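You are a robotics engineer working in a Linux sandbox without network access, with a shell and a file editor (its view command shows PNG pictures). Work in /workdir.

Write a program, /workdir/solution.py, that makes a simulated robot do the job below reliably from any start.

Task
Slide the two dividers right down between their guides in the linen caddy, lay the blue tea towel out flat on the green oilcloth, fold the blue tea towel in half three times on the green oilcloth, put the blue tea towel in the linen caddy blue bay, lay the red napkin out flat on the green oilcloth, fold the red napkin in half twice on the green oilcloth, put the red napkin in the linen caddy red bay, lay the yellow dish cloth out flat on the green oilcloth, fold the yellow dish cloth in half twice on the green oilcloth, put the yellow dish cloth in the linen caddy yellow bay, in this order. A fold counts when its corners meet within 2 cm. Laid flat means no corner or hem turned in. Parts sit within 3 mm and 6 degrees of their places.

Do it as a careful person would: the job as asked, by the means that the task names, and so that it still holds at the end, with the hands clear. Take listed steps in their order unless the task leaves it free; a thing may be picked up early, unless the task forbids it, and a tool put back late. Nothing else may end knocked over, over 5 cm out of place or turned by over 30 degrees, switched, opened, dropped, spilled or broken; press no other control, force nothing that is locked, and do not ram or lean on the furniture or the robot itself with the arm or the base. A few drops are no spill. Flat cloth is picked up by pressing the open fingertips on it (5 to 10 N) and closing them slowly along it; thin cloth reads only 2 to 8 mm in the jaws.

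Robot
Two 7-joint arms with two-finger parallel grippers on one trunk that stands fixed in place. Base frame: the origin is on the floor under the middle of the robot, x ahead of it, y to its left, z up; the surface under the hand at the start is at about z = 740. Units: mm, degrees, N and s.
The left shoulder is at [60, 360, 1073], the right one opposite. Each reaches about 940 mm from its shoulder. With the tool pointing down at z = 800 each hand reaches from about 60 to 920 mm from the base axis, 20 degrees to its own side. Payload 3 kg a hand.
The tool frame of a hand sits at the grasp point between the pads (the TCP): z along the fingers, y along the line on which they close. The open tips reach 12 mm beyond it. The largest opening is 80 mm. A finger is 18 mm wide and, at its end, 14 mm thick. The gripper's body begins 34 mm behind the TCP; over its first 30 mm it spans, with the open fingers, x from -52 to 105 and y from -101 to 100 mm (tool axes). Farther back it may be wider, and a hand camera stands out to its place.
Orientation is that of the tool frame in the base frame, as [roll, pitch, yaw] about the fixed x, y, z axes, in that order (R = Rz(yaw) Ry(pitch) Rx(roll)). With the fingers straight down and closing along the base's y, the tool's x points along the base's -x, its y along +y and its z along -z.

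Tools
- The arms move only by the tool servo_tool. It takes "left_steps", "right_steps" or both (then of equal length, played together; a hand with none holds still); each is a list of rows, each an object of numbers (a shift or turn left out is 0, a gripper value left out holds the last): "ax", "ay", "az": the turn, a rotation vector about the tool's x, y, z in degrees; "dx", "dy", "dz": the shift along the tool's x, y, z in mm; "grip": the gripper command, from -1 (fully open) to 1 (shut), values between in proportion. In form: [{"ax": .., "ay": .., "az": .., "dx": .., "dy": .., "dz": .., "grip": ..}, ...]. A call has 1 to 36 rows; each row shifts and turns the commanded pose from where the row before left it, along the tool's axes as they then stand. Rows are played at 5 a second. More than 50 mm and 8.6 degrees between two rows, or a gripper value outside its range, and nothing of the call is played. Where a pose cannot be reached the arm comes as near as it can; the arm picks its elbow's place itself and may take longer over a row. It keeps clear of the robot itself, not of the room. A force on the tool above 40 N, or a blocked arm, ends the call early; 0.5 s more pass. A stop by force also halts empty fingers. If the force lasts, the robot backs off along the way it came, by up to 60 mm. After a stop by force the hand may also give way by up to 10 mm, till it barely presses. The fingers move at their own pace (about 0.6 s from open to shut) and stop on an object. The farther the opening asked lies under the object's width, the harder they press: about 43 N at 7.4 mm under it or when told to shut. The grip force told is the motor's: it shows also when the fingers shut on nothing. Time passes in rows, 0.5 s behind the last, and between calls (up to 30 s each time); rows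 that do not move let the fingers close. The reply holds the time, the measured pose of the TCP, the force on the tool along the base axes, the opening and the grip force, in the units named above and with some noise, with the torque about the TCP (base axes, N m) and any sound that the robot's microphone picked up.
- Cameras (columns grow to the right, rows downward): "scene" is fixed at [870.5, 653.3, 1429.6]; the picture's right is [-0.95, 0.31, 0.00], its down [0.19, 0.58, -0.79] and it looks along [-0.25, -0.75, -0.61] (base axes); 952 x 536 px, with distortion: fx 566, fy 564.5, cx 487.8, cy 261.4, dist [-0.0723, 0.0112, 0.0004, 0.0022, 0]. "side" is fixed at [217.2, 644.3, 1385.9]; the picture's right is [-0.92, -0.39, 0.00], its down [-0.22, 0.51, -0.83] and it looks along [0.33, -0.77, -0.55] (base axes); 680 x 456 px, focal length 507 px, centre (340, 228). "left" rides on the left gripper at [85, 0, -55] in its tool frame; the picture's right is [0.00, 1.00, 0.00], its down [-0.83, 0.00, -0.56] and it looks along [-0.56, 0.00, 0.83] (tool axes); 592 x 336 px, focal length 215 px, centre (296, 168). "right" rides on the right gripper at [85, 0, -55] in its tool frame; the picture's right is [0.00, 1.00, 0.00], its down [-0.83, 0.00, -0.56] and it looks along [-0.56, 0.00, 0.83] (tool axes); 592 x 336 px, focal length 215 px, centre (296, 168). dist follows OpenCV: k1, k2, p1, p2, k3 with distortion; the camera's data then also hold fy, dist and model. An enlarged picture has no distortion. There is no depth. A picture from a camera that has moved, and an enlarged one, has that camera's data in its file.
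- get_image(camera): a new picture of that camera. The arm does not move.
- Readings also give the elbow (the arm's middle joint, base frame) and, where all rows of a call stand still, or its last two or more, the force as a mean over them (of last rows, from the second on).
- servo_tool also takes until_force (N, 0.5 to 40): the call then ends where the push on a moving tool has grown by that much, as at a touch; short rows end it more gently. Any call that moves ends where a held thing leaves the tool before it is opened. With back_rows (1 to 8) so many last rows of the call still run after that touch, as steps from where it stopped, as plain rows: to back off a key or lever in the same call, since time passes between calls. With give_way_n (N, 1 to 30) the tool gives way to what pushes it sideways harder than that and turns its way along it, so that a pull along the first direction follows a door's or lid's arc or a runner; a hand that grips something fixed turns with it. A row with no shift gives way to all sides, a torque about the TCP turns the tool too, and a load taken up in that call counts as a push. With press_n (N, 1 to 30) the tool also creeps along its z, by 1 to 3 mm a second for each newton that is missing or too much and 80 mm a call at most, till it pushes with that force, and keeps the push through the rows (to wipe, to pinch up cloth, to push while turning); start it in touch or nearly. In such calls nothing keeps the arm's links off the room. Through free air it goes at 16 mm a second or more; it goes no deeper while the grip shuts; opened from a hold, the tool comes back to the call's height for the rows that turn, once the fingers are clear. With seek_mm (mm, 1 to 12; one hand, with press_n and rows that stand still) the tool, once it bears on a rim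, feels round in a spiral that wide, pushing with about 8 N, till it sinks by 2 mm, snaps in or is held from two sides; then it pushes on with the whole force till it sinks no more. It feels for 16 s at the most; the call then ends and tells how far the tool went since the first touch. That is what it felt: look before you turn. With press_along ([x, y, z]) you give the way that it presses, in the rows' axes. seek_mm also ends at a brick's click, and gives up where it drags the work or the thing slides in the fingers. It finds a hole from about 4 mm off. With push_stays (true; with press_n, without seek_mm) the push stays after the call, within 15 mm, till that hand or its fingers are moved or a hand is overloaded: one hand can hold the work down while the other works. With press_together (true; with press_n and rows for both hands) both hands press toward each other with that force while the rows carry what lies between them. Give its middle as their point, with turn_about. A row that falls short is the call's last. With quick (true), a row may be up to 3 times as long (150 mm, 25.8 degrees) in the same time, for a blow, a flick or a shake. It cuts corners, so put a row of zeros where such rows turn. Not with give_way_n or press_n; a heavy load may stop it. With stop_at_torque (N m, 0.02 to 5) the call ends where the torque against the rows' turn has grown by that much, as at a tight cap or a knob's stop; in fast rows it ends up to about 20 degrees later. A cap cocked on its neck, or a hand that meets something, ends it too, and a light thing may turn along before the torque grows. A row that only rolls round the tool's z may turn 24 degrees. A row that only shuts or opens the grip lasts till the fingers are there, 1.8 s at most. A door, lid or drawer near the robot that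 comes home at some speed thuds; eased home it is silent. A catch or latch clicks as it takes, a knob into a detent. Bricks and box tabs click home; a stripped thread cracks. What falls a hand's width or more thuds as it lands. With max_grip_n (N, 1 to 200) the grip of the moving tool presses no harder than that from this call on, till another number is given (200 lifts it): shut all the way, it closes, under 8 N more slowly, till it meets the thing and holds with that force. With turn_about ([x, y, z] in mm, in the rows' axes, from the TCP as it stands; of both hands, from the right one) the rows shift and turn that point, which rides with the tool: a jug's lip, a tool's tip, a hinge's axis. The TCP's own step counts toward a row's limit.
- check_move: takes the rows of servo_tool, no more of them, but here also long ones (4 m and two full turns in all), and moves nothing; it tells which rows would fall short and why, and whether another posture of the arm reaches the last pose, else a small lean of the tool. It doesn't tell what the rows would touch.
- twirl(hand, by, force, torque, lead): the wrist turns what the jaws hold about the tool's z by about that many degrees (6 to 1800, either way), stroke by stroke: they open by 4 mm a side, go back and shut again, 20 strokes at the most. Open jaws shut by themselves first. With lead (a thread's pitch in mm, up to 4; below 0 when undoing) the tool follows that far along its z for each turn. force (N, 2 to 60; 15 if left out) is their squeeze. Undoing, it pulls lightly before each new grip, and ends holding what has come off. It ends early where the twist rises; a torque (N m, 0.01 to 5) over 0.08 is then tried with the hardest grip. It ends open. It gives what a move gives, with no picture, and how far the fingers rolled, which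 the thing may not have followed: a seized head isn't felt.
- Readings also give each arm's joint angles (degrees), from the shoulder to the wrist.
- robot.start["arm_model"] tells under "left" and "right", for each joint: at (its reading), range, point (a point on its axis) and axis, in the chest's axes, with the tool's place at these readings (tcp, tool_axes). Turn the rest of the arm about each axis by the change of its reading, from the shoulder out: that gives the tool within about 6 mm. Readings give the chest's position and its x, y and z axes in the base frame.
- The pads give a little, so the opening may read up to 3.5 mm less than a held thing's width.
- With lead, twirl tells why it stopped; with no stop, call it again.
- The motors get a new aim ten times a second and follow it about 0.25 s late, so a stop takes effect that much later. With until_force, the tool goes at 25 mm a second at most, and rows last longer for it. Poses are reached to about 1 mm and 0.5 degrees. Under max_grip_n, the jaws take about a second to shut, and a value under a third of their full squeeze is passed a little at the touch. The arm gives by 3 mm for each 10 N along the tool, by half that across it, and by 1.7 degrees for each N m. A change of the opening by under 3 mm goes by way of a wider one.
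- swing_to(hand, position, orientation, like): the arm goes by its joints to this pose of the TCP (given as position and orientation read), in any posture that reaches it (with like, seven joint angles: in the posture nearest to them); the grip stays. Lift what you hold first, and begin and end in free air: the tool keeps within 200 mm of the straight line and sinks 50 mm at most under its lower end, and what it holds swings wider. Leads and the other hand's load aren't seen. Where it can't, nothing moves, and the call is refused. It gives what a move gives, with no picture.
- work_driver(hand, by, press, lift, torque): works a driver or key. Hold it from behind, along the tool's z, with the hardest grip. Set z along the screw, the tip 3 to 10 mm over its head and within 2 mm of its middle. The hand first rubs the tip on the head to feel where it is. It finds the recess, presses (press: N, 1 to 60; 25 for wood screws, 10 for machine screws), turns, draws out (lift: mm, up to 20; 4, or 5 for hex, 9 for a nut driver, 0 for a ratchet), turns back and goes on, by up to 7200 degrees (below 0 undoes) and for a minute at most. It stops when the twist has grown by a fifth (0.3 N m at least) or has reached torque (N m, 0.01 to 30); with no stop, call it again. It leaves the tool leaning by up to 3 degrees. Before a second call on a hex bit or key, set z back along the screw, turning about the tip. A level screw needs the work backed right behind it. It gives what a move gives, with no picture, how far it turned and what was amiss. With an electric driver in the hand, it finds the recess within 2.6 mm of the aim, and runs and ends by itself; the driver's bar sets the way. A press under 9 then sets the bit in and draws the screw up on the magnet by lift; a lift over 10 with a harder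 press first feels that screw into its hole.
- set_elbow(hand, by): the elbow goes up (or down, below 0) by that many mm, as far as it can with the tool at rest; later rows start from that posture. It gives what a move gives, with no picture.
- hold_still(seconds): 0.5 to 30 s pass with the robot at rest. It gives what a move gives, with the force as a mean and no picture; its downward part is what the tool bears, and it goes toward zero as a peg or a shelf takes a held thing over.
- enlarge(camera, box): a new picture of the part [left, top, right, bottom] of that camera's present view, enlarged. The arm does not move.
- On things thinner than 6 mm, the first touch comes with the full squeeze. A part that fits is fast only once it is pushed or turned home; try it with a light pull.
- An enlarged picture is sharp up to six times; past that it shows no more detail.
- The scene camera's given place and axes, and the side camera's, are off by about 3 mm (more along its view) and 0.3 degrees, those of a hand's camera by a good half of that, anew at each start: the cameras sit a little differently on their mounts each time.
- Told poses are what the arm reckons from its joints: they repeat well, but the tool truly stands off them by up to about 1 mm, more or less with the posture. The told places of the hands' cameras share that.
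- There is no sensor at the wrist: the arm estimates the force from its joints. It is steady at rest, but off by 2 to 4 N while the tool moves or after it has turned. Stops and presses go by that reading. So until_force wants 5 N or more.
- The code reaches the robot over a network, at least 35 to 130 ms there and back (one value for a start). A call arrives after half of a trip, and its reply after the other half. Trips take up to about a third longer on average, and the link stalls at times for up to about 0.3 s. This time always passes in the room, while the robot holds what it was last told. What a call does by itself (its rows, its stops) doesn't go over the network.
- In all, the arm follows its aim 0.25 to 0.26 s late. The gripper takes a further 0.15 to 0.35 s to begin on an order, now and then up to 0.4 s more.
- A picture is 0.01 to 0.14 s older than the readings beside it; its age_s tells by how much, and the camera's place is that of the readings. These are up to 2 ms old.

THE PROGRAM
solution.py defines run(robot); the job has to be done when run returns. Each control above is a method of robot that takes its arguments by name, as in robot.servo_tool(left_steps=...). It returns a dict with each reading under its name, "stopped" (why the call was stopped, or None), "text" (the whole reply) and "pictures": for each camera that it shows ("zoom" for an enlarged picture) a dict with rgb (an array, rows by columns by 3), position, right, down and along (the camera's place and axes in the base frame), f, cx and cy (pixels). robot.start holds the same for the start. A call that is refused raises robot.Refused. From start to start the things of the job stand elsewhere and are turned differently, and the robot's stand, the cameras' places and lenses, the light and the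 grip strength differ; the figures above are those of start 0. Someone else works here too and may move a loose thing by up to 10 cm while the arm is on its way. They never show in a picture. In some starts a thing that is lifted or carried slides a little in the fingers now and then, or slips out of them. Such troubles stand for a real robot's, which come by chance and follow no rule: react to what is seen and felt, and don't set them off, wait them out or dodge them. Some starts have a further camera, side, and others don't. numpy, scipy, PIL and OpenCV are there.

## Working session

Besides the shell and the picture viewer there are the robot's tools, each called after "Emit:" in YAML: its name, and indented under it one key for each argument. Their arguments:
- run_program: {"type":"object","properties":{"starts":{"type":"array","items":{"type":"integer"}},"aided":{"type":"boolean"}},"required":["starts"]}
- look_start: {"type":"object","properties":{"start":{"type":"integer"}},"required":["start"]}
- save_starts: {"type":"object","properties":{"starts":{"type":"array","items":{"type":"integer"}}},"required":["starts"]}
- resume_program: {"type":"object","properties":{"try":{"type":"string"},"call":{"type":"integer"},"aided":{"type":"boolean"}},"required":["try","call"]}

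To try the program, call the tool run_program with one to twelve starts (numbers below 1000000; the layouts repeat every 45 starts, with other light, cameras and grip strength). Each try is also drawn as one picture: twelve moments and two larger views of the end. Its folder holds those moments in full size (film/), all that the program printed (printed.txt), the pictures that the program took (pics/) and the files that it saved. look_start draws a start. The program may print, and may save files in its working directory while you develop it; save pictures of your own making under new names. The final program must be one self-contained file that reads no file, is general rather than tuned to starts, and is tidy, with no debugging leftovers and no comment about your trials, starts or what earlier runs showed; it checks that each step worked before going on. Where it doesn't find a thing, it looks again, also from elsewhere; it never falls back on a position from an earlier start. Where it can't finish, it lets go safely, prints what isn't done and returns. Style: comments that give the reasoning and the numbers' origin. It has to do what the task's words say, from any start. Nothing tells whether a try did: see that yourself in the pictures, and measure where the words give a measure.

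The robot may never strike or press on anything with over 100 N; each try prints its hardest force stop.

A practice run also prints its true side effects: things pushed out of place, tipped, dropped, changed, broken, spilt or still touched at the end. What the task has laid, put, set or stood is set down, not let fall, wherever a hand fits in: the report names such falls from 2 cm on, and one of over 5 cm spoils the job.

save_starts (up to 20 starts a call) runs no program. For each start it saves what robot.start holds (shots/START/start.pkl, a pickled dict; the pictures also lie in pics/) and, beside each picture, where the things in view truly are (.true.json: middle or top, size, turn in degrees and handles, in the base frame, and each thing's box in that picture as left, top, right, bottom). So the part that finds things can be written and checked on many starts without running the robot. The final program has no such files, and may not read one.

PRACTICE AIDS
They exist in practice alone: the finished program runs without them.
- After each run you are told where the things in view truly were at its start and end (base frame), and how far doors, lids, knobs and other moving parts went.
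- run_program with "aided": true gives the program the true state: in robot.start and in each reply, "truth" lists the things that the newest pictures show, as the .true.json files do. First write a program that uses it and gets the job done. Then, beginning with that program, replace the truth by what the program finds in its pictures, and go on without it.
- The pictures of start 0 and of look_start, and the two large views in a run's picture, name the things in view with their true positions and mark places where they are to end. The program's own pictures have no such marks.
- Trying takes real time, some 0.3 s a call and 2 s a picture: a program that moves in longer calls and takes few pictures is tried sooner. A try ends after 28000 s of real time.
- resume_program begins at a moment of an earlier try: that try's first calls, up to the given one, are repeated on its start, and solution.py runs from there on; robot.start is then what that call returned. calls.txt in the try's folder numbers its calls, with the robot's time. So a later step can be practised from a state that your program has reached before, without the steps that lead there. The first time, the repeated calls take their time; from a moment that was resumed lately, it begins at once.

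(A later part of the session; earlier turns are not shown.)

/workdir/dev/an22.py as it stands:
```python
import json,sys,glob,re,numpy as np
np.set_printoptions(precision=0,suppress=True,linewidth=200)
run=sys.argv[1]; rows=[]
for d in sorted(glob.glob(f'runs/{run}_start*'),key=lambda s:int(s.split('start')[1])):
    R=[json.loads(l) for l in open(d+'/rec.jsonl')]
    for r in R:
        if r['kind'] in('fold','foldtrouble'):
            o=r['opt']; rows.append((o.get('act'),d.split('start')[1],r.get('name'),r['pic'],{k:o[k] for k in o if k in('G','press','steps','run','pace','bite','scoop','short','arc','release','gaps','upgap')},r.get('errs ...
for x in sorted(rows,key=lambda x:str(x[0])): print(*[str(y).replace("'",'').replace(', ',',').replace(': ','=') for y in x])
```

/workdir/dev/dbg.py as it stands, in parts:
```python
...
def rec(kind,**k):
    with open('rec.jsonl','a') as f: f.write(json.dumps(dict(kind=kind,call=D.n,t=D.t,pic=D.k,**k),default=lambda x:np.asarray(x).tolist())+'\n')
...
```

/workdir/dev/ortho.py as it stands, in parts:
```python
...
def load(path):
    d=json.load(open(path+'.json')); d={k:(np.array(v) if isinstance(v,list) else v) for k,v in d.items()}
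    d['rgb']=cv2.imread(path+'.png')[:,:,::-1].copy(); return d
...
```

```bash
cd /workdir; cat dev/e16.py; cat dev/x_div.py; cat dev/looks.py dev/fake.py
```

```text
def main(robot):
    b=Bench(robot); a=b.arms; sp=Spreader(b); D.truth=robot.start.get('truth'); b.find_oilcloth(); b.caddy_edge=b.middle[1]-252; b.stand=b.middle+(300,-100)
    cloth=CLOTHS[1]; I=lambda x:str(np.round(x).astype(int).tolist()).replace(' ','')
    def flatpinch(st,G,press):
        hs=list(st); a.follow(a.route([(each(st,lambda s:s.level(850)),550),(each(st,lambda s:s.moved(UP*25)),350),(each(st,lambda s:s.moved(UP*6)),120)]),G)
        a.grip(hs,[G]*3,press_n=press); z=[a.stance(h).spot[2]-752 for h in hs]; t=D.t; a.grip(hs,[G-4,G-8,G-12,G-17,G-23,G*0.45,G*0.2,0,0],press_n=press)
        return f'G{G} P{press} z {np.array(z)}>{np.array([a.stance(h).spot[2]-752 for h in hs])} gaps {[a.gap(h) for h in hs]} dt {D.t-t:.1f}'
    def unpinch(hs,G,press):
        a.grip(hs,[0]*2,press_n=press); a.grip(hs,[G*0.3,G*0.6,G*0.85,G+2],press_n=press); a.move(each(a.stances(hs),lambda s:s.level(820)),speed=200)
    for k,(G,press) in enumerate(((50,7),(64,7),(50,12),(64,12),(56,10))):
        sight=b.look(cloth); F=Frame(sight.ring); u=unit(F.normals[0]-F.normals[2]); B=own(cloth.name)
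        st={h:skimming(Stance(at(F.along(side,[0.5])[0]-F.normals[side]*16+u*(-70,70,-35,35,0)[k],TOUCH),heading(left_of(u)*-SIDE[h])),G,2) for h,side in (('left',1),('right',3))}
        r=flatpinch(st,G,press); tipshot(b,HANDS); A=own(cloth.name)
        if k<4: unpinch(HANDS,G,press); tipshot(b,['left']); say('M1',r,'moved',I((A-B)[:,:2]),'back',I((own(cloth.name)-B)[:,:2]))
    say(r); c=F.centre; L=290; H=L/2+15; d=vec(-1,0); turn=wrap(heading(d)-heading(u),0,180)
    def placed(mid,height,angle): return {h:eased_reach(h,Stance(at(mid+turned(x.xy-c,angle),TOUCH+height),x.yaw+angle,x.lean)) for h,x in st.items()}
    a.trace(lambda t:placed(c,5+(H-5)*t,0),1.4); run=110; e=b.middle+d*(L/4-20); s=e-d*(L/2+run-20)
    a.trace(lambda t:placed(c+(s-c)*t,H,turn*t),1.2); k=run/dist(s,e)
    a.trace(lambda t:placed(s+(e-s)*t,np.interp(t,(0,k,1),(H,H-45,8)),turn),2.0); a.grip(HANDS,[40]); sight=b.look(cloth); closeup(b,sight,'t'); say('STRIP')
    for where,G,press in ((0.5,60,7),(0.5,60,12),(0.5,60,20),(0.85,60,12),(0.15,60,12),(0.5,78,12)):
        sight=b.look(cloth); F=Frame(sight.ring); u=unit(F.normals[1]-F.normals[3]); p0,p1=F.along(2,[0.5])[0],F.along(0,[0.5])[0]; c=p0+(p1-p0)*where; B=own(cloth.name); h='right'
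        a.move({'left':b.aside('left')}); r=flatpinch({h:skimming(Stance(at(c,TOUCH),heading(u)-90),G,4)},G,press); tipshot(b,[h]); A=own(cloth.name)
        a.move({h:a.stance(h).moved(UP*35)},speed=60); g1=a.gap(h); px=Picture(D.scene).pixels(at(c,760)); snap('t',a.call('enlarge',camera='scene',box=[int(v) for v in np.r_[px-(80,45),px+(80,45)]])['pictures']['zoom']['rgb']); U=own(cloth.name)
        a.move({h:a.stance(h).moved(UP*-32)},speed=60); unpinch([h],G,press); tipshot(b,[h])
        say('M2',where,r,g1,'moved',I((A-B)[:,:2]),'up',I(U-B),'back',I((own(cloth.name)-B)[:,:2]))
def run(robot):
    D.scene=robot.get_image(camera='scene')['pictures']['scene']
    try: main(robot)
    except Exception: say(traceback.format_exc())
def dividers_aided(s):
    a=s.a; R='right'; a.move({'left':s.park['left']},gap=80); C=s.O+vec(83,-355); slots=[C+vec(66,0),C+vec(-102,0)]
    def divs():
        a.move({R:Pose(at(s.O+vec(70,-80),1090),downward(10,5))},gap=80,speed=600); s.zoom(R,[at(s.O+vec(x,y),760) for x in (130,420) for y in (-260,140)],'stand')
        ds=sorted([t for t in D.truth if t['name']=='divider' and t['centre'][1]>C[1]+90],key=lambda t:dist(t['centre'][:2],SHOULDER[R][:2])); rec('divs',ds=ds); return ds
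    def grasp_pose(t,z=782):
        c=vec(*t['centre'][:2]); yaw=wrap(t['yaw'],100,180)
        for lean in range(0,36,2):
            for sg in (1,-1):
                p=Pose(at(c,z),downward(yaw,0,sg*lean))
                if reaches(R,p,2) and reaches(R,shifted(p,UP*45),2): return p,lean
    def take(t):
        p,lean=grasp_pose(t); up=shifted(p,UP*130)
        while not reaches(R,up,2): up=shifted(up,vec(-5,0,0))
        a.move({R:up},gap=80,speed=600); c=vec(*t['centre']); d=at(toward(t['yaw']),0); s.zoom(R,[c+d*k*110+UP*z for k in (-1,1) for z in (-23,23)],'div'); rec('near',t=t)
        a.move({R:shifted(p,UP*40)},gap=30); a.move({R:p},speed=80); return p,lean
    for yaw,z in ((0,1050),(90,930),(-80,930)):
        a.move({R:Pose(at(C+vec(-60 if yaw==0 else -18,0),z),downward(yaw))},gap=80,speed=600); s.zoom(R,[at(C+vec(x,y),746) for x in ((-260,260) if yaw==0 else (-125,90)) for y in (-100,100)],'caddy')
    near,far=divs(); pull=0; n=toward(wrap(near['yaw']+90,180,180))
    while not reaches(R,Pose(at(vec(*far['centre'][:2])+n*pull,825),downward(wrap(far['yaw'],100,180))),2): pull+=4
    say('pull',pull)
    if pull:
        p,lean=take(near); g=14+lean*0.5; a.grip([R],[g]); a.move({R:shifted(p,at(n*(pull+6),0))},speed=60); a.move({R:shifted(a.pose(R),UP*50)},gap=30); say('lean',lean)
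    for k,slot in enumerate(slots):
        ds=divs(); t=ds[-1]; p,lean=take(t); say('divider',t['centre'],t['yaw'],lean)
        a.grip([R],[0]); say('gap',a.gap(R),a.state['right_ft_force'])
        if k==1 and pull:
            back=pull
            while not reaches(R,shifted(p,at(-n*back,45)),2): back-=3
            p=shifted(p,at(-n*back,0)); a.move({R:p},speed=60); say('back',back)
        a.move({R:shifted(p,UP*45)},speed=80); say('out',a.state['right_ft_force'])
        off=vec(s.pick('ox',0,1,-1,2,-2),s.pick('oy',0,1,-1,2,-2)); goal=Pose(at(slot+off,782),downward(90)); high=Pose(at(p.p-vec(25,0,0),900),p.R)
        a.move({R:high},{R:shifted(goal,UP*110)},{R:shifted(goal,UP*48)},speed=300)
        stop=a.play({R:[shifted(goal,UP*z) for z in range(44,-5,-4)]},until_force=9); z1=a.pose(R).p[2]; say('down',off,a.pose(R).p,a.state['right_ft_force'],a.state['right_moment'])
        if z1>786:
            r=a.call('servo_tool',right_steps=[{'dz':0.0}]*3,press_n=12,seek_mm=4); say('seek',r['text'][:260].split('time_s')[0],a.pose(R).p)
        z2=a.pose(R).p[2]; a.grip([R],[30]); a.move({R:shifted(a.pose(R),UP*130)}); s.zoom(R,[at(slot+vec(x,y),z) for x in (-40,40) for y in (-100,100) for z in (746,792)],'in')
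        t=min([t for t in D.truth if t['name']=='divider'],key=lambda t:dist(t['centre'][:2],slot)); rec('insert',off=off,z1=z1,z2=z2,t=t,slot=slot,caddy=thing('linen caddy'),lean=lean,pull=pull)
    a.move({R:s.park[R]})
#!/usr/bin/env python3
"""looks.py run width tag starts... : one row per start"""
import sys,glob,cv2,numpy as np
run,w,tag=sys.argv[1],int(sys.argv[2]),sys.argv[3]; rows=[]; cols=int(2000//w)
for s in sys.argv[4:]:
    s,_,rng=s.partition(':'); fs=sorted(glob.glob(f'runs/{run}_start{s}/v*_{tag}.jpg'))
    if rng: a,b=map(int,rng.split('-')); fs=[f for f in fs if a<=int(f.split('/v')[-1][:3])<=b]
    ims=[]
    for f in fs:
        im=cv2.imread(f); im=cv2.resize(im,(w,int(im.shape[0]*w/im.shape[1])),interpolation=cv2.INTER_AREA); cv2.putText(im,s+':'+f.split('/v')[-1][:3].lstrip('0'),(2,12),0,0.4,(0,255,255)); ims.append(im)
    for i in range(0,len(ims),cols):
        r=ims[i:i+cols]; H=max(x.shape[0] for x in r); rows.append(np.hstack([np.pad(x,((0,H-x.shape[0]),(0,0),(0,0))) for x in r]))
W=max(r.shape[1] for r in rows); cv2.imwrite('view/a.png',np.vstack([np.pad(r,((0,0),(0,W-r.shape[1]),(0,0))) for r in rows]))
"""Smoke test of solution.py against a fake robot that moves as told and draws stored plans on the table."""
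import sys,os,pickle,json,glob,numpy as np,cv2,shutil
from scipy.spatial.transform import Rotation as Ro
sys.path.insert(0,'/workdir'); d=f'/tmp/fk_start{sys.argv[1]}'; shutil.rmtree(d,ignore_errors=True); os.makedirs(d); os.chdir(d)
import solution as S
class Robot:
    class Refused(Exception): pass
    def __init__(s,n,looks):
        s.start=pickle.load(open(f'/workdir/shots/{n}/start.pkl','rb')); s.st={k:v for k,v in s.start.items() if k!='pictures'}
        s.truth=sum([json.load(open(f))['things'] for f in glob.glob(f'/workdir/shots/{n}/pics/*.true.json')],[]); s.start['truth']=s.truth; s.looks=looks; s.k=0
        o=[t for t in s.truth if t['name']=='green oilcloth'][0]; s.O=np.array(o.get('centre',o.get('top'))[:2]); s.a=S.Arms(s); s.a.state=s.st
    def reply(s):
        s.st['time_s']+=2; return dict(s.st,stopped=None,truth=s.truth,text='')
    def servo_tool(s,**k):
        for h in ('left','right'):
            for r in k.get(h+'_steps',[]):
                R=Ro.from_euler('xyz',s.st[h+'_orientation'],degrees=True); d=np.array([r.get('dx',0),r.get('dy',0),r['dz']]); t=np.array([r.get('ax',0),r.get('ay',0),r.get('az',0)])
                m=3 if k.get('quick') else 1; assert np.linalg.norm(d)<=50*m and np.linalg.norm(t)<=8.6*m,(d,t); assert not(k.get('quick') and k.get('press_n'))
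                s.st[h+'_position']=list(s.st[h+'_position']+R.apply(d)); s.st[h+'_orientation']=list((R*Ro.from_rotvec(t,degrees=True)).as_euler('xyz',degrees=True))
                s.st[h+'_joint angles']=[0]*6+[S.roll_of(h,s.a.stance(h))]
                if 'grip' in r:
                    assert -1<=r['grip']<=1; g=max(2,40*(1-r['grip'])); s.k+=h=='left' and g>75>s.st[h+'_finger_gap']; s.st[h+'_finger_gap']=g
        return s.reply()
    def swing_to(s,**k): return s.reply()
    def hold_still(s,**k): return s.reply()
    def get_image(s,camera): return dict(pictures={camera:s.start['pictures'][camera]},truth=s.truth)
    def enlarge(s,camera,box):
        d=pickle.load(open(s.looks[s.k%len(s.looks)],'rb')); plan=cv2.imdecode(d['plans'][-(camera=='right')],1); c=S.hand_camera(s.a.stance(camera))
        z=min(592/(box[2]-box[0]),336/(box[3]-box[1])); f=215*z; cx=296+(296-(box[0]+box[2])/2)*z; cy=168+(168-(box[1]+box[3])/2)*z
        v,u=np.indices((336,592))+0.5; r=np.stack([(u-cx)/f,(v-cy)/f,u*0+1],-1)@c.axes; p=c.position+r*((741-c.position[2])/r[...,2:])
        m=(p[...,1::-1]-(d['origin']-d['O']+s.O)[::-1]).astype(np.float32); rgb=cv2.remap(plan,m,None,1,borderValue=(130,105,90))
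        return dict(pictures={'zoom':dict(rgb=rgb,position=c.position,right=c.axes[0],down=c.axes[1],along=c.axes[2],f=f,cx=cx,cy=cy)},truth=s.truth)
n=int(sys.argv[1]); S.run(Robot(n,sorted(glob.glob(f'/workdir/runs/{sys.argv[3]}/look*.pkl'))[1:]))
print(''.join(l[:170].rstrip()+'\n' for l in open('log.txt').readlines()[-int(sys.argv[2]):]))
```

```bash
cd /workdir; python3 - <<'E'
import json
for l in open('runs/020_start15/rec.jsonl'):
    r=json.loads(l)
    if r['kind']=='look': last=r; print(r['call'],round(r['t']),round(r['share'],2),r['truth']['lies_open'],r['opt'].get('act'),[k for k in r['truth']] if r['call']<30 else '')
print(json.dumps(last['truth']))
E
python3 dev/an22.py 020 | head -40; cat runs/024_start29/log.txt | cut -c1-260 | tail -22
```

```text
10 4 0.23 0.25 None ['name', 'centre', 'corners', 'top_z', 'own_corners', 'lies_open']
21 22 0.23 0.25 drape ['name', 'centre', 'corners', 'top_z', 'own_corners', 'lies_open']
32 40 0.31 0.32 drape 
44 63 0.54 0.55 D0.51 
56 86 0.79 0.82 A0.58 
72 117 0.9 0.94 A0.56 
84 140 0.24 0.26 A0.70 
96 167 0.28 0.27 D0.37 
108 188 0.37 0.38 drape 
120 211 0.64 0.63 D0.37 
132 233 0.58 0.58 D0.41 
137 241 0.58 0.58 D0.57 
155 272 0.43 0.42 D0.40 
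167 295 0.75 0.77 A0.72 
180 318 0.94 0.96 A0.89 
185 327 0.95 0.96 brush 
205 360 0.97 0.98 A1.37 
213 378 0.97 0.98 brush 
225 398 0.86 0.88 A1.50 
234 423 0.97 0.98 brush 
247 448 0.96 0.98 A1.48 
260 469 0.95 0.96 A1.46 
264 475 0.96 0.96 brush 
278 497 0.96 0.97 A1.42 
283 505 0.97 0.98 brush 
290 521 0.97 0.98 brush 
302 542 0.97 0.98 A1.51 
307 552 0.98 0.99 brush 
319 576 0.5 0.51 M1 
332 592 0.25 0.27 P2 
351 618 0.09 0.15 P4 
364 642 0.08 0.15 drape 
375 659 0.2 0.21 drape 
386 677 0.34 0.36 drape 
398 700 0.66 0.69 D0.40 
410 722 0.8 0.81 A1.00 
423 745 0.97 0.97 A1.26 
428 754 0.97 0.97 brush 
442 779 0.9 0.91 A1.45 
453 806 0.9 0.92 brush 
465 829 0.85 0.86 A1.49 
470 839 0.99 0.98 brush 
483 856 0.45 0.5 P1 
497 876 0.25 0.27 M2 
511 896 0.14 0.15 M4 
{"name": "blue tea towel", "centre": [571.0, -81.0, 749.0], "corners": [[499.0, -20.0, 756.0], [496.0, -137.0, 747.0], [645.0, -138.0, 742.0], [641.0, -27.0, 754.0]], "top_z": 788.0, "own_corners": [[519.0, -121.0, 772.0], [512.0, -121.0, 760.0], [506.0, -121.0, 769.0], [520.0, -86.0, 777.0]], "lies_open": 0.15}
M1 3 blue 38 {gaps=[3.5,2.7],upgap=[3.1,2.7],run=120,pace=2.4} [6,14,397,401,410,415] 0.5  768.0
M1 3 None 61 {gaps=[2.7,0.0]} None 0 fold pinch missed None
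M1 3 blue 70 {gaps=[4.3,1.6],upgap=[3.9,1.6],run=60,pace=2.4} [9,12,390,394,398,402] 0.47  780.0
M1 5 yellow 64 {gaps=[3.0,3.0],upgap=[3.0,3.0],run=120,pace=2.4} [1,8,244,245,252,253] 0.52  761.0
M1 5 yellow 89 {gaps=[3.0,3.0],upgap=[3.0,3.0],run=120,pace=2.4} [9,12,239,247,248,256] 0.52  759.0
M1 15 blue 31 {gaps=[2.8,2.8],upgap=[2.8,2.8],run=60,pace=1.4} [5,10,406,409,411,414] 0.51  761.0
M1 20 yellow 33 {gaps=[3.2,2.9],upgap=[2.9,2.9],run=120,pace=2.4} [5,31,246,251,255,260] 0.51  759.0
M1 37 blue 18 {gaps=[2.9,2.9],upgap=[2.8,2.8],run=120,pace=2.4} [1,9,405,406,415,416] 0.51  762.0
M1 37 None 42 {gaps=[0.6,2.4]} None 0 fold pinch missed None
M2 3 blue 19 {G=50,press=14,steps=4,gaps=[7.8],upgap=[2.0],run=120,pace=1.4} [51,58,90,109,137,192] 0.53  787.0
M2 3 blue 73 {G=50,press=14,steps=4,gaps=[5.9],upgap=[2.0],run=60,pace=2.4} [16,105,112,117,132,149] 0.5  783.0
M2 5 yellow 34 {G=70,press=22,steps=4,gaps=[3.7],upgap=[3.7],run=60,pace=1.4} [11,23,23,44,49,66] 0.6  767.0
M2 15 blue 61 {G=50,press=14,steps=4,gaps=[3.2],upgap=[3.2],run=60,pace=2.4} [11,13,19,23,27,36] 0.56  775.0
M2 20 yellow 36 {G=70,press=22,steps=4,gaps=[3.2],upgap=[3.2],run=120,pace=1.4} [17,17,31,37,40,52] 0.56  770.0
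M2 23 None 14 {G=50,press=7,steps=8,gaps=[0.0]} None 0 fold pinch missed None
M2 37 None 19 {G=70,press=22,steps=8,gaps=[64.8]} None 0 fold pinch missed None
M4 3 blue 22 {G=50,press=22,steps=8,gaps=[7.8],upgap=[6.6],run=60,pace=2.4} [15,59,60,74,119,133] 0.6  797.0
M4 3 None 44 {G=50,press=7,steps=4,gaps=[0.0]} None 0 fold pinch missed None
M4 15 blue 64 {G=70,press=7,steps=4,gaps=[12.4],upgap=[10.6],run=120,pace=2.4} [6,7,13,35,36,38] 0.57  788.0
P1 3 blue 16 {bite=38,gaps=[3.1,2.7],short=10,arc=0.65,release=1} [12,17,405,406,413,414] 0.51  755.0
P1 5 yellow 15 {bite=38,gaps=[2.2,2.6],short=22,arc=0.65,release=2} [9,17,238,246,249,257] 0.51  757.0
P1 5 yellow 31 {bite=38,gaps=[4.4,2.6],short=10,arc=0.9,release=1} [9,29,223,224,248,250] 0.5  758.0
P1 5 yellow 47 {bite=26,gaps=[2.2,2.2],short=10,arc=0.9,release=1} [10,30,248,248,256,257] 0.52  758.0
P1 15 blue 58 {bite=38,gaps=[2.6,3.0],short=22,arc=0.65,release=1} [3,24,379,382,403,406] 0.46  764.0
P1 18 blue 13 {bite=38,gaps=[2.8,2.5],short=22,arc=0.65,release=1} [14,19,383,391,402,410] 0.52  760.0
P1 20 yellow 13 {bite=26,gaps=[2.9,1.8],short=10,arc=0.65,release=1} [8,24,239,246,248,255] 0.48  762.0
P1 20 yellow 63 {bite=38,gaps=[2.9,2.9],short=22,arc=0.9,release=1} [5,12,246,249,251,254] 0.5  758.0
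P1 23 yellow 13 {bite=38,gaps=[3.2,2.8],short=22,arc=0.65,release=1} [4,8,241,242,249,251] 0.5  757.0
P1 23 yellow 55 {bite=26,gaps=[1.8,2.0],short=22,arc=0.9,release=2} [5,46,223,226,244,248] 0.5  758.0
P2 3 blue 43 {bite=38,scoop=1.0,gaps=[3.5],short=10,arc=0.9,release=1} [7,15,30,36,44,50] 0.52  762.0
P2 5 yellow 20 {bite=26,scoop=1.0,gaps=[3.3],short=22,arc=0.9,release=2} [9,23,30,152,172,181] 0.66  770.0
P2 5 yellow 52 {bite=26,scoop=1.0,gaps=[6.3],short=10,arc=0.9,release=2} [8,19,19,19,24,27] 0.53  763.0
P2 5 yellow 69 {bite=38,scoop=1.0,gaps=[6.3],short=22,arc=0.65,release=2} [3,3,6,6,7,9] 0.5  759.0
P2 5 yellow 94 {bite=26,scoop=0.6,gaps=[4.1],short=10,arc=0.65,release=1} [9,13,19,140,144,153] 0.61  778.0
P2 15 blue 36 {bite=38,scoop=1.0,gaps=[3.2],short=10,arc=0.65,release=2} [6,10,13,16,17,19] 0.51  762.0
P2 18 blue 18 {bite=26,scoop=1.0,gaps=[2.2],short=10,arc=0.9,release=1} [6,17,20,60,78,80] 0.47  771.0
P2 20 yellow 18 {bite=26,scoop=0.6,gaps=[3.2],short=10,arc=0.9,release=1} [6,7,22,25,27,30] 0.53  772.0
P2 20 yellow 68 {bite=26,scoop=1.0,gaps=[2.5],short=22,arc=0.65,release=1} [12,42,52,171,177,185] 0.58  780.0
P2 23 yellow 60 {bite=38,scoop=1.0,gaps=[2.8],short=10,arc=0.65,release=2} [1,37,37,79,80,92] 0.6  771.0
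P4 3 blue 78 {bite=26,scoop=0.6,gaps=[2.3],short=10,arc=0.65,release=2} [18,99,102,114,132,163] 0.64  796.0
[66 t=270 r=227] look 15 0.44 own [[569,-198,747],[561,-167,741],[575,106,741],[553,62,741]] open 0.45 top 767.0
[68 t=270 r=227] STRIP
[70 t=270 r=228] look 17 0.44 own [[569,-198,747],[561,-167,741],[575,106,741],[553,62,741]] open 0.45 top 767.0
[82 t=283 r=248] M2 0.5 G60 P7 z [9.4]>[3.6] gaps [0.0] dt 2.8 0.0 moved [[-1,0],[0,0],[-1,0],[0,0]] up [[0,0,0],[0,0,0],[-1,0,0],[0,0,0]] back [[0,0],[0,0],[-1,0],[0,0]]
[85 t=286 r=251] look 20 0.44 own [[569,-198,747],[561,-167,741],[574,106,741],[553,62,741]] open 0.45 top 769.0
[97 t=301 r=284] M2 0.5 G60 P12 z [5.2]>[2.4] gaps [8.6] dt 3.5 2.7 moved [[1,20],[1,20],[-3,-18],[-2,-17]] up [[0,29,0],[0,30,0],[2,-26,0],[0,-22,0]] back [[-4,-1],[0,1],[0,-3],[0,0]]
[100 t=303 r=286] look 23 0.45 own [[565,-199,747],[561,-166,741],[574,103,741],[553,62,741]] open 0.46 top 771.0
[108 t=315 r=310] STOP servo_tool row 3 (right hand): the force on the tool passed its limit at 40 N  [545, 338, 1136] [-3, 2, 5, 104, 1, 97, 2] [519, -47, 755] [34, 34, 1, 124, -1, 22, 37]
[108 t=315 r=310] Traceback (most recent call last):
  File "solution.py", line 1185, in run
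    try: main(robot)
         ~~~~^^^^^^^
  File "solution.py", line 1181, in main
    a.move({h:a.stance(h).moved(UP*-32)},speed=60); unpinch([h],G,press); tipshot(b,[h])
    ~~~~~~^^^^^^^^^^^^^^^^^^^^^^^^^^^^^^^^^^^^^^^^
  File "solution.py", line 319, in move
    self.follow(self.route([(goal, speed) for goal in goals]), gap)
    ~~~~~~~~~~~^^^^^^^^^^^^^^^^^^^^^^^^^^^^^^^^^^^^^^^^^^^^^^^^^^^^
  File "solution.py", line 299, in follow
    raise Trouble(stopped)
<run_path>.Trouble: stopped in row 3 (right hand): the force on the tool passed its limit at 40 N (the readings are from after the stop); the commanded pose is now the measured one
```

```bash
cd /workdir; python3 - <<'E'
import json,glob,numpy as np
rows=[]
for n in range(45):
    T=sum([json.load(open(f))['things'] for f in glob.glob(f'shots/{n}/pics/*.true.json')],[])
    g=lambda name:[t for t in T if t['name']==name]
    o=g('green oilcloth')[0]; O=np.array(o.get('centre',o.get('top'))[:2]); s=g('divider stand')
    if n==0: print({t['name'] for t in T}); print(s[0]); print(g('linen caddy')[0]); print(g('divider')[0])
    if not s: continue
    s=s[0]; c=np.array(s.get('centre',s.get('top'))[:2])-O; y=np.radians(s['yaw']); ext=abs(np.cos(y))*s['size'][0]/2+abs(np.sin(y))*s['size'][1]/2
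    ca=g('linen caddy')[0]
    rows.append((n,*O,*c,s['yaw'],c[0]-ext,*(np.array(ca.get('centre',ca.get('top'))[:2])-O),ca.get('yaw')))
r=np.array(rows,float); np.set_printoptions(precision=0,suppress=True,linewidth=200)
print(len(r)); print(r.min(0)); print(r.max(0)); print(np.sort(r[:,6])); print({(int(a),int(b)):[int(x) for x in r[(abs(r[:,1]-a)<5)&(abs(r[:,2]-b)<5),0]] for a in (471,521,571) for b in (-140,-90,-40)})
E
```

```text
{'linen caddy blue bay', 'linen caddy yellow bay', 'divider', 'linen caddy', 'blue tea towel', 'red napkin', 'yellow dish cloth', 'green oilcloth', 'linen caddy red bay'}Traceback (most recent call last):
  File "<stdin>", line 7, in <module>
IndexError: list index out of range
```

```bash
cd /workdir; python3 - <<'E'
import json,glob,numpy as np
rows=[]
for n in range(45):
    T=sum([json.load(open(f))['things'] for f in glob.glob(f'shots/{n}/pics/*.true.json')],[])
    g=lambda name:[t for t in T if t['name']==name]
    o=g('green oilcloth')[0]; O=np.array(o.get('centre',o.get('top'))[:2]); ds={tuple(t['centre']):t for t in g('divider')}
    if n==0: print(g('linen caddy')[0]); print(g('divider')[0]); print(g('linen caddy red bay')[0])
    if len(ds)!=2: print('no',n); continue
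    c=np.mean(list(ds),0)[:2]-O; yaw=list(ds.values())[0]['yaw']; y=np.radians(yaw); ext=abs(np.cos(y))*50+abs(np.sin(y))*45
    ca=g('linen caddy')[0]
    rows.append((n,*O,*c,yaw%180,c[0]-ext,c[0]-abs(np.cos(y))*93-abs(np.sin(y))*28,*(np.array(ca.get('centre',ca.get('top'))[:2])-O),ca.get('yaw')))
r=np.array(rows,float); np.set_printoptions(precision=0,suppress=True,linewidth=200)
print(len(r)); print(r.min(0)); print(r.max(0)); print(np.sort(r[:,6]));print(np.sort(r[:,7])); print({(int(a),int(b)):[int(x) for x in r[(abs(r[:,1]-a)<5)&(abs(r[:,2]-b)<5),0]] for a in (471,521,571) for b in (-140,-90,-40)})
E
```

```text
{'name': 'linen caddy', 'centre': [654.0, -445.0, 762.0], 'size': [202.0, 516.0, 45.0], 'yaw': -90.0, 'tilt': 0, 'foot_top_z': [740.0, 785.0], 'box': [243, 139, 456, 225]}
{'name': 'divider', 'centre': [848.0, -209.0, 769.0], 'size': [186.0, 6.0, 46.0], 'yaw': 127.0, 'tilt': 0, 'foot_top_z': [746.0, 792.0], 'box': [231, 176, 241, 232]}
{'name': 'linen caddy red bay', 'top': [814.0, -445.0, 746.0], 'size': [184.0, 178.0], 'yaw': 90.0}Traceback (most recent call last):
  File "<stdin>", line 6, in <module>
IndexError: list index out of range
```

```bash
cd /workdir; python3 - <<'E'
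import json,glob,numpy as np
rows=[]
for n in range(45):
    T=sum([json.load(open(f))['things'] for f in glob.glob(f'shots/{n}/pics/*.true.json')],[])
    g=lambda name:[t for t in T if t['name']==name]
    ca=g('linen caddy')[0]; O=np.array(ca['centre'][:2])-(83,-355); ds={tuple(t['centre']):t for t in g('divider')}
    if len(ds)!=2: print('no',n); continue
    c=np.mean(list(ds),0)[:2]-O; yaw=list(ds.values())[0]['yaw']; y=np.radians(yaw); ext=abs(np.cos(y))*50+abs(np.sin(y))*45
    rows.append((n,*O,*c,yaw%180,c[0]-ext,c[0]-abs(np.cos(y))*93-abs(np.sin(y))*28,ca.get('yaw')))
r=np.array(rows,float); np.set_printoptions(precision=0,suppress=True,linewidth=200)
print(len(r)); print(r.min(0)); print(r.max(0)); print(np.sort(r[:,6]));print(np.sort(r[:,7])); print({(int(a),int(b)):[int(x) for x in r[(abs(r[:,1]-a)<5)&(abs(r[:,2]-b)<5),0]] for a in (471,521,571) for b in (-140,-90,-40)})
E
```

```text
45
[   0.  471. -140.  235. -136.   57.  177.  174.  -90.]
[ 44. 571. -40. 308.  24. 127. 256. 267. -90.]
[177. 184. 186. 187. 188. 190. 194. 194. 195. 196. 197. 201. 201. 202. 203. 208. 208. 208. 212. 212. 214. 215. 216. 216. 216. 217. 218. 219. 220. 221. 222. 225. 227. 229. 229. 229. 231. 234. 236.
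 239. 241. 242. 245. 249. 256.]
[174. 182. 186. 192. 195. 196. 198. 202. 202. 204. 204. 205. 206. 207. 207. 209. 209. 210. 212. 213. 214. 214. 215. 218. 218. 219. 219. 222. 227. 227. 227. 230. 230. 232. 233. 236. 236. 239. 239.
 242. 245. 249. 253. 254. 267.]
{(471, -140): [], (471, -90): [9, 19, 26, 34, 37, 38, 43], (471, -40): [], (521, -140): [4, 5, 7, 12, 16, 23, 27, 28, 31, 42], (521, -90): [18, 21], (521, -40): [1, 8, 14, 29, 36], (571, -140): [], (571, -90): [0, 2, 3, 6, 10, 11, 15, 17, 20, 24, 25, 30, 32, 33, 35, 39, 40, 41, 44], (571, -40): [13, 22]}
```

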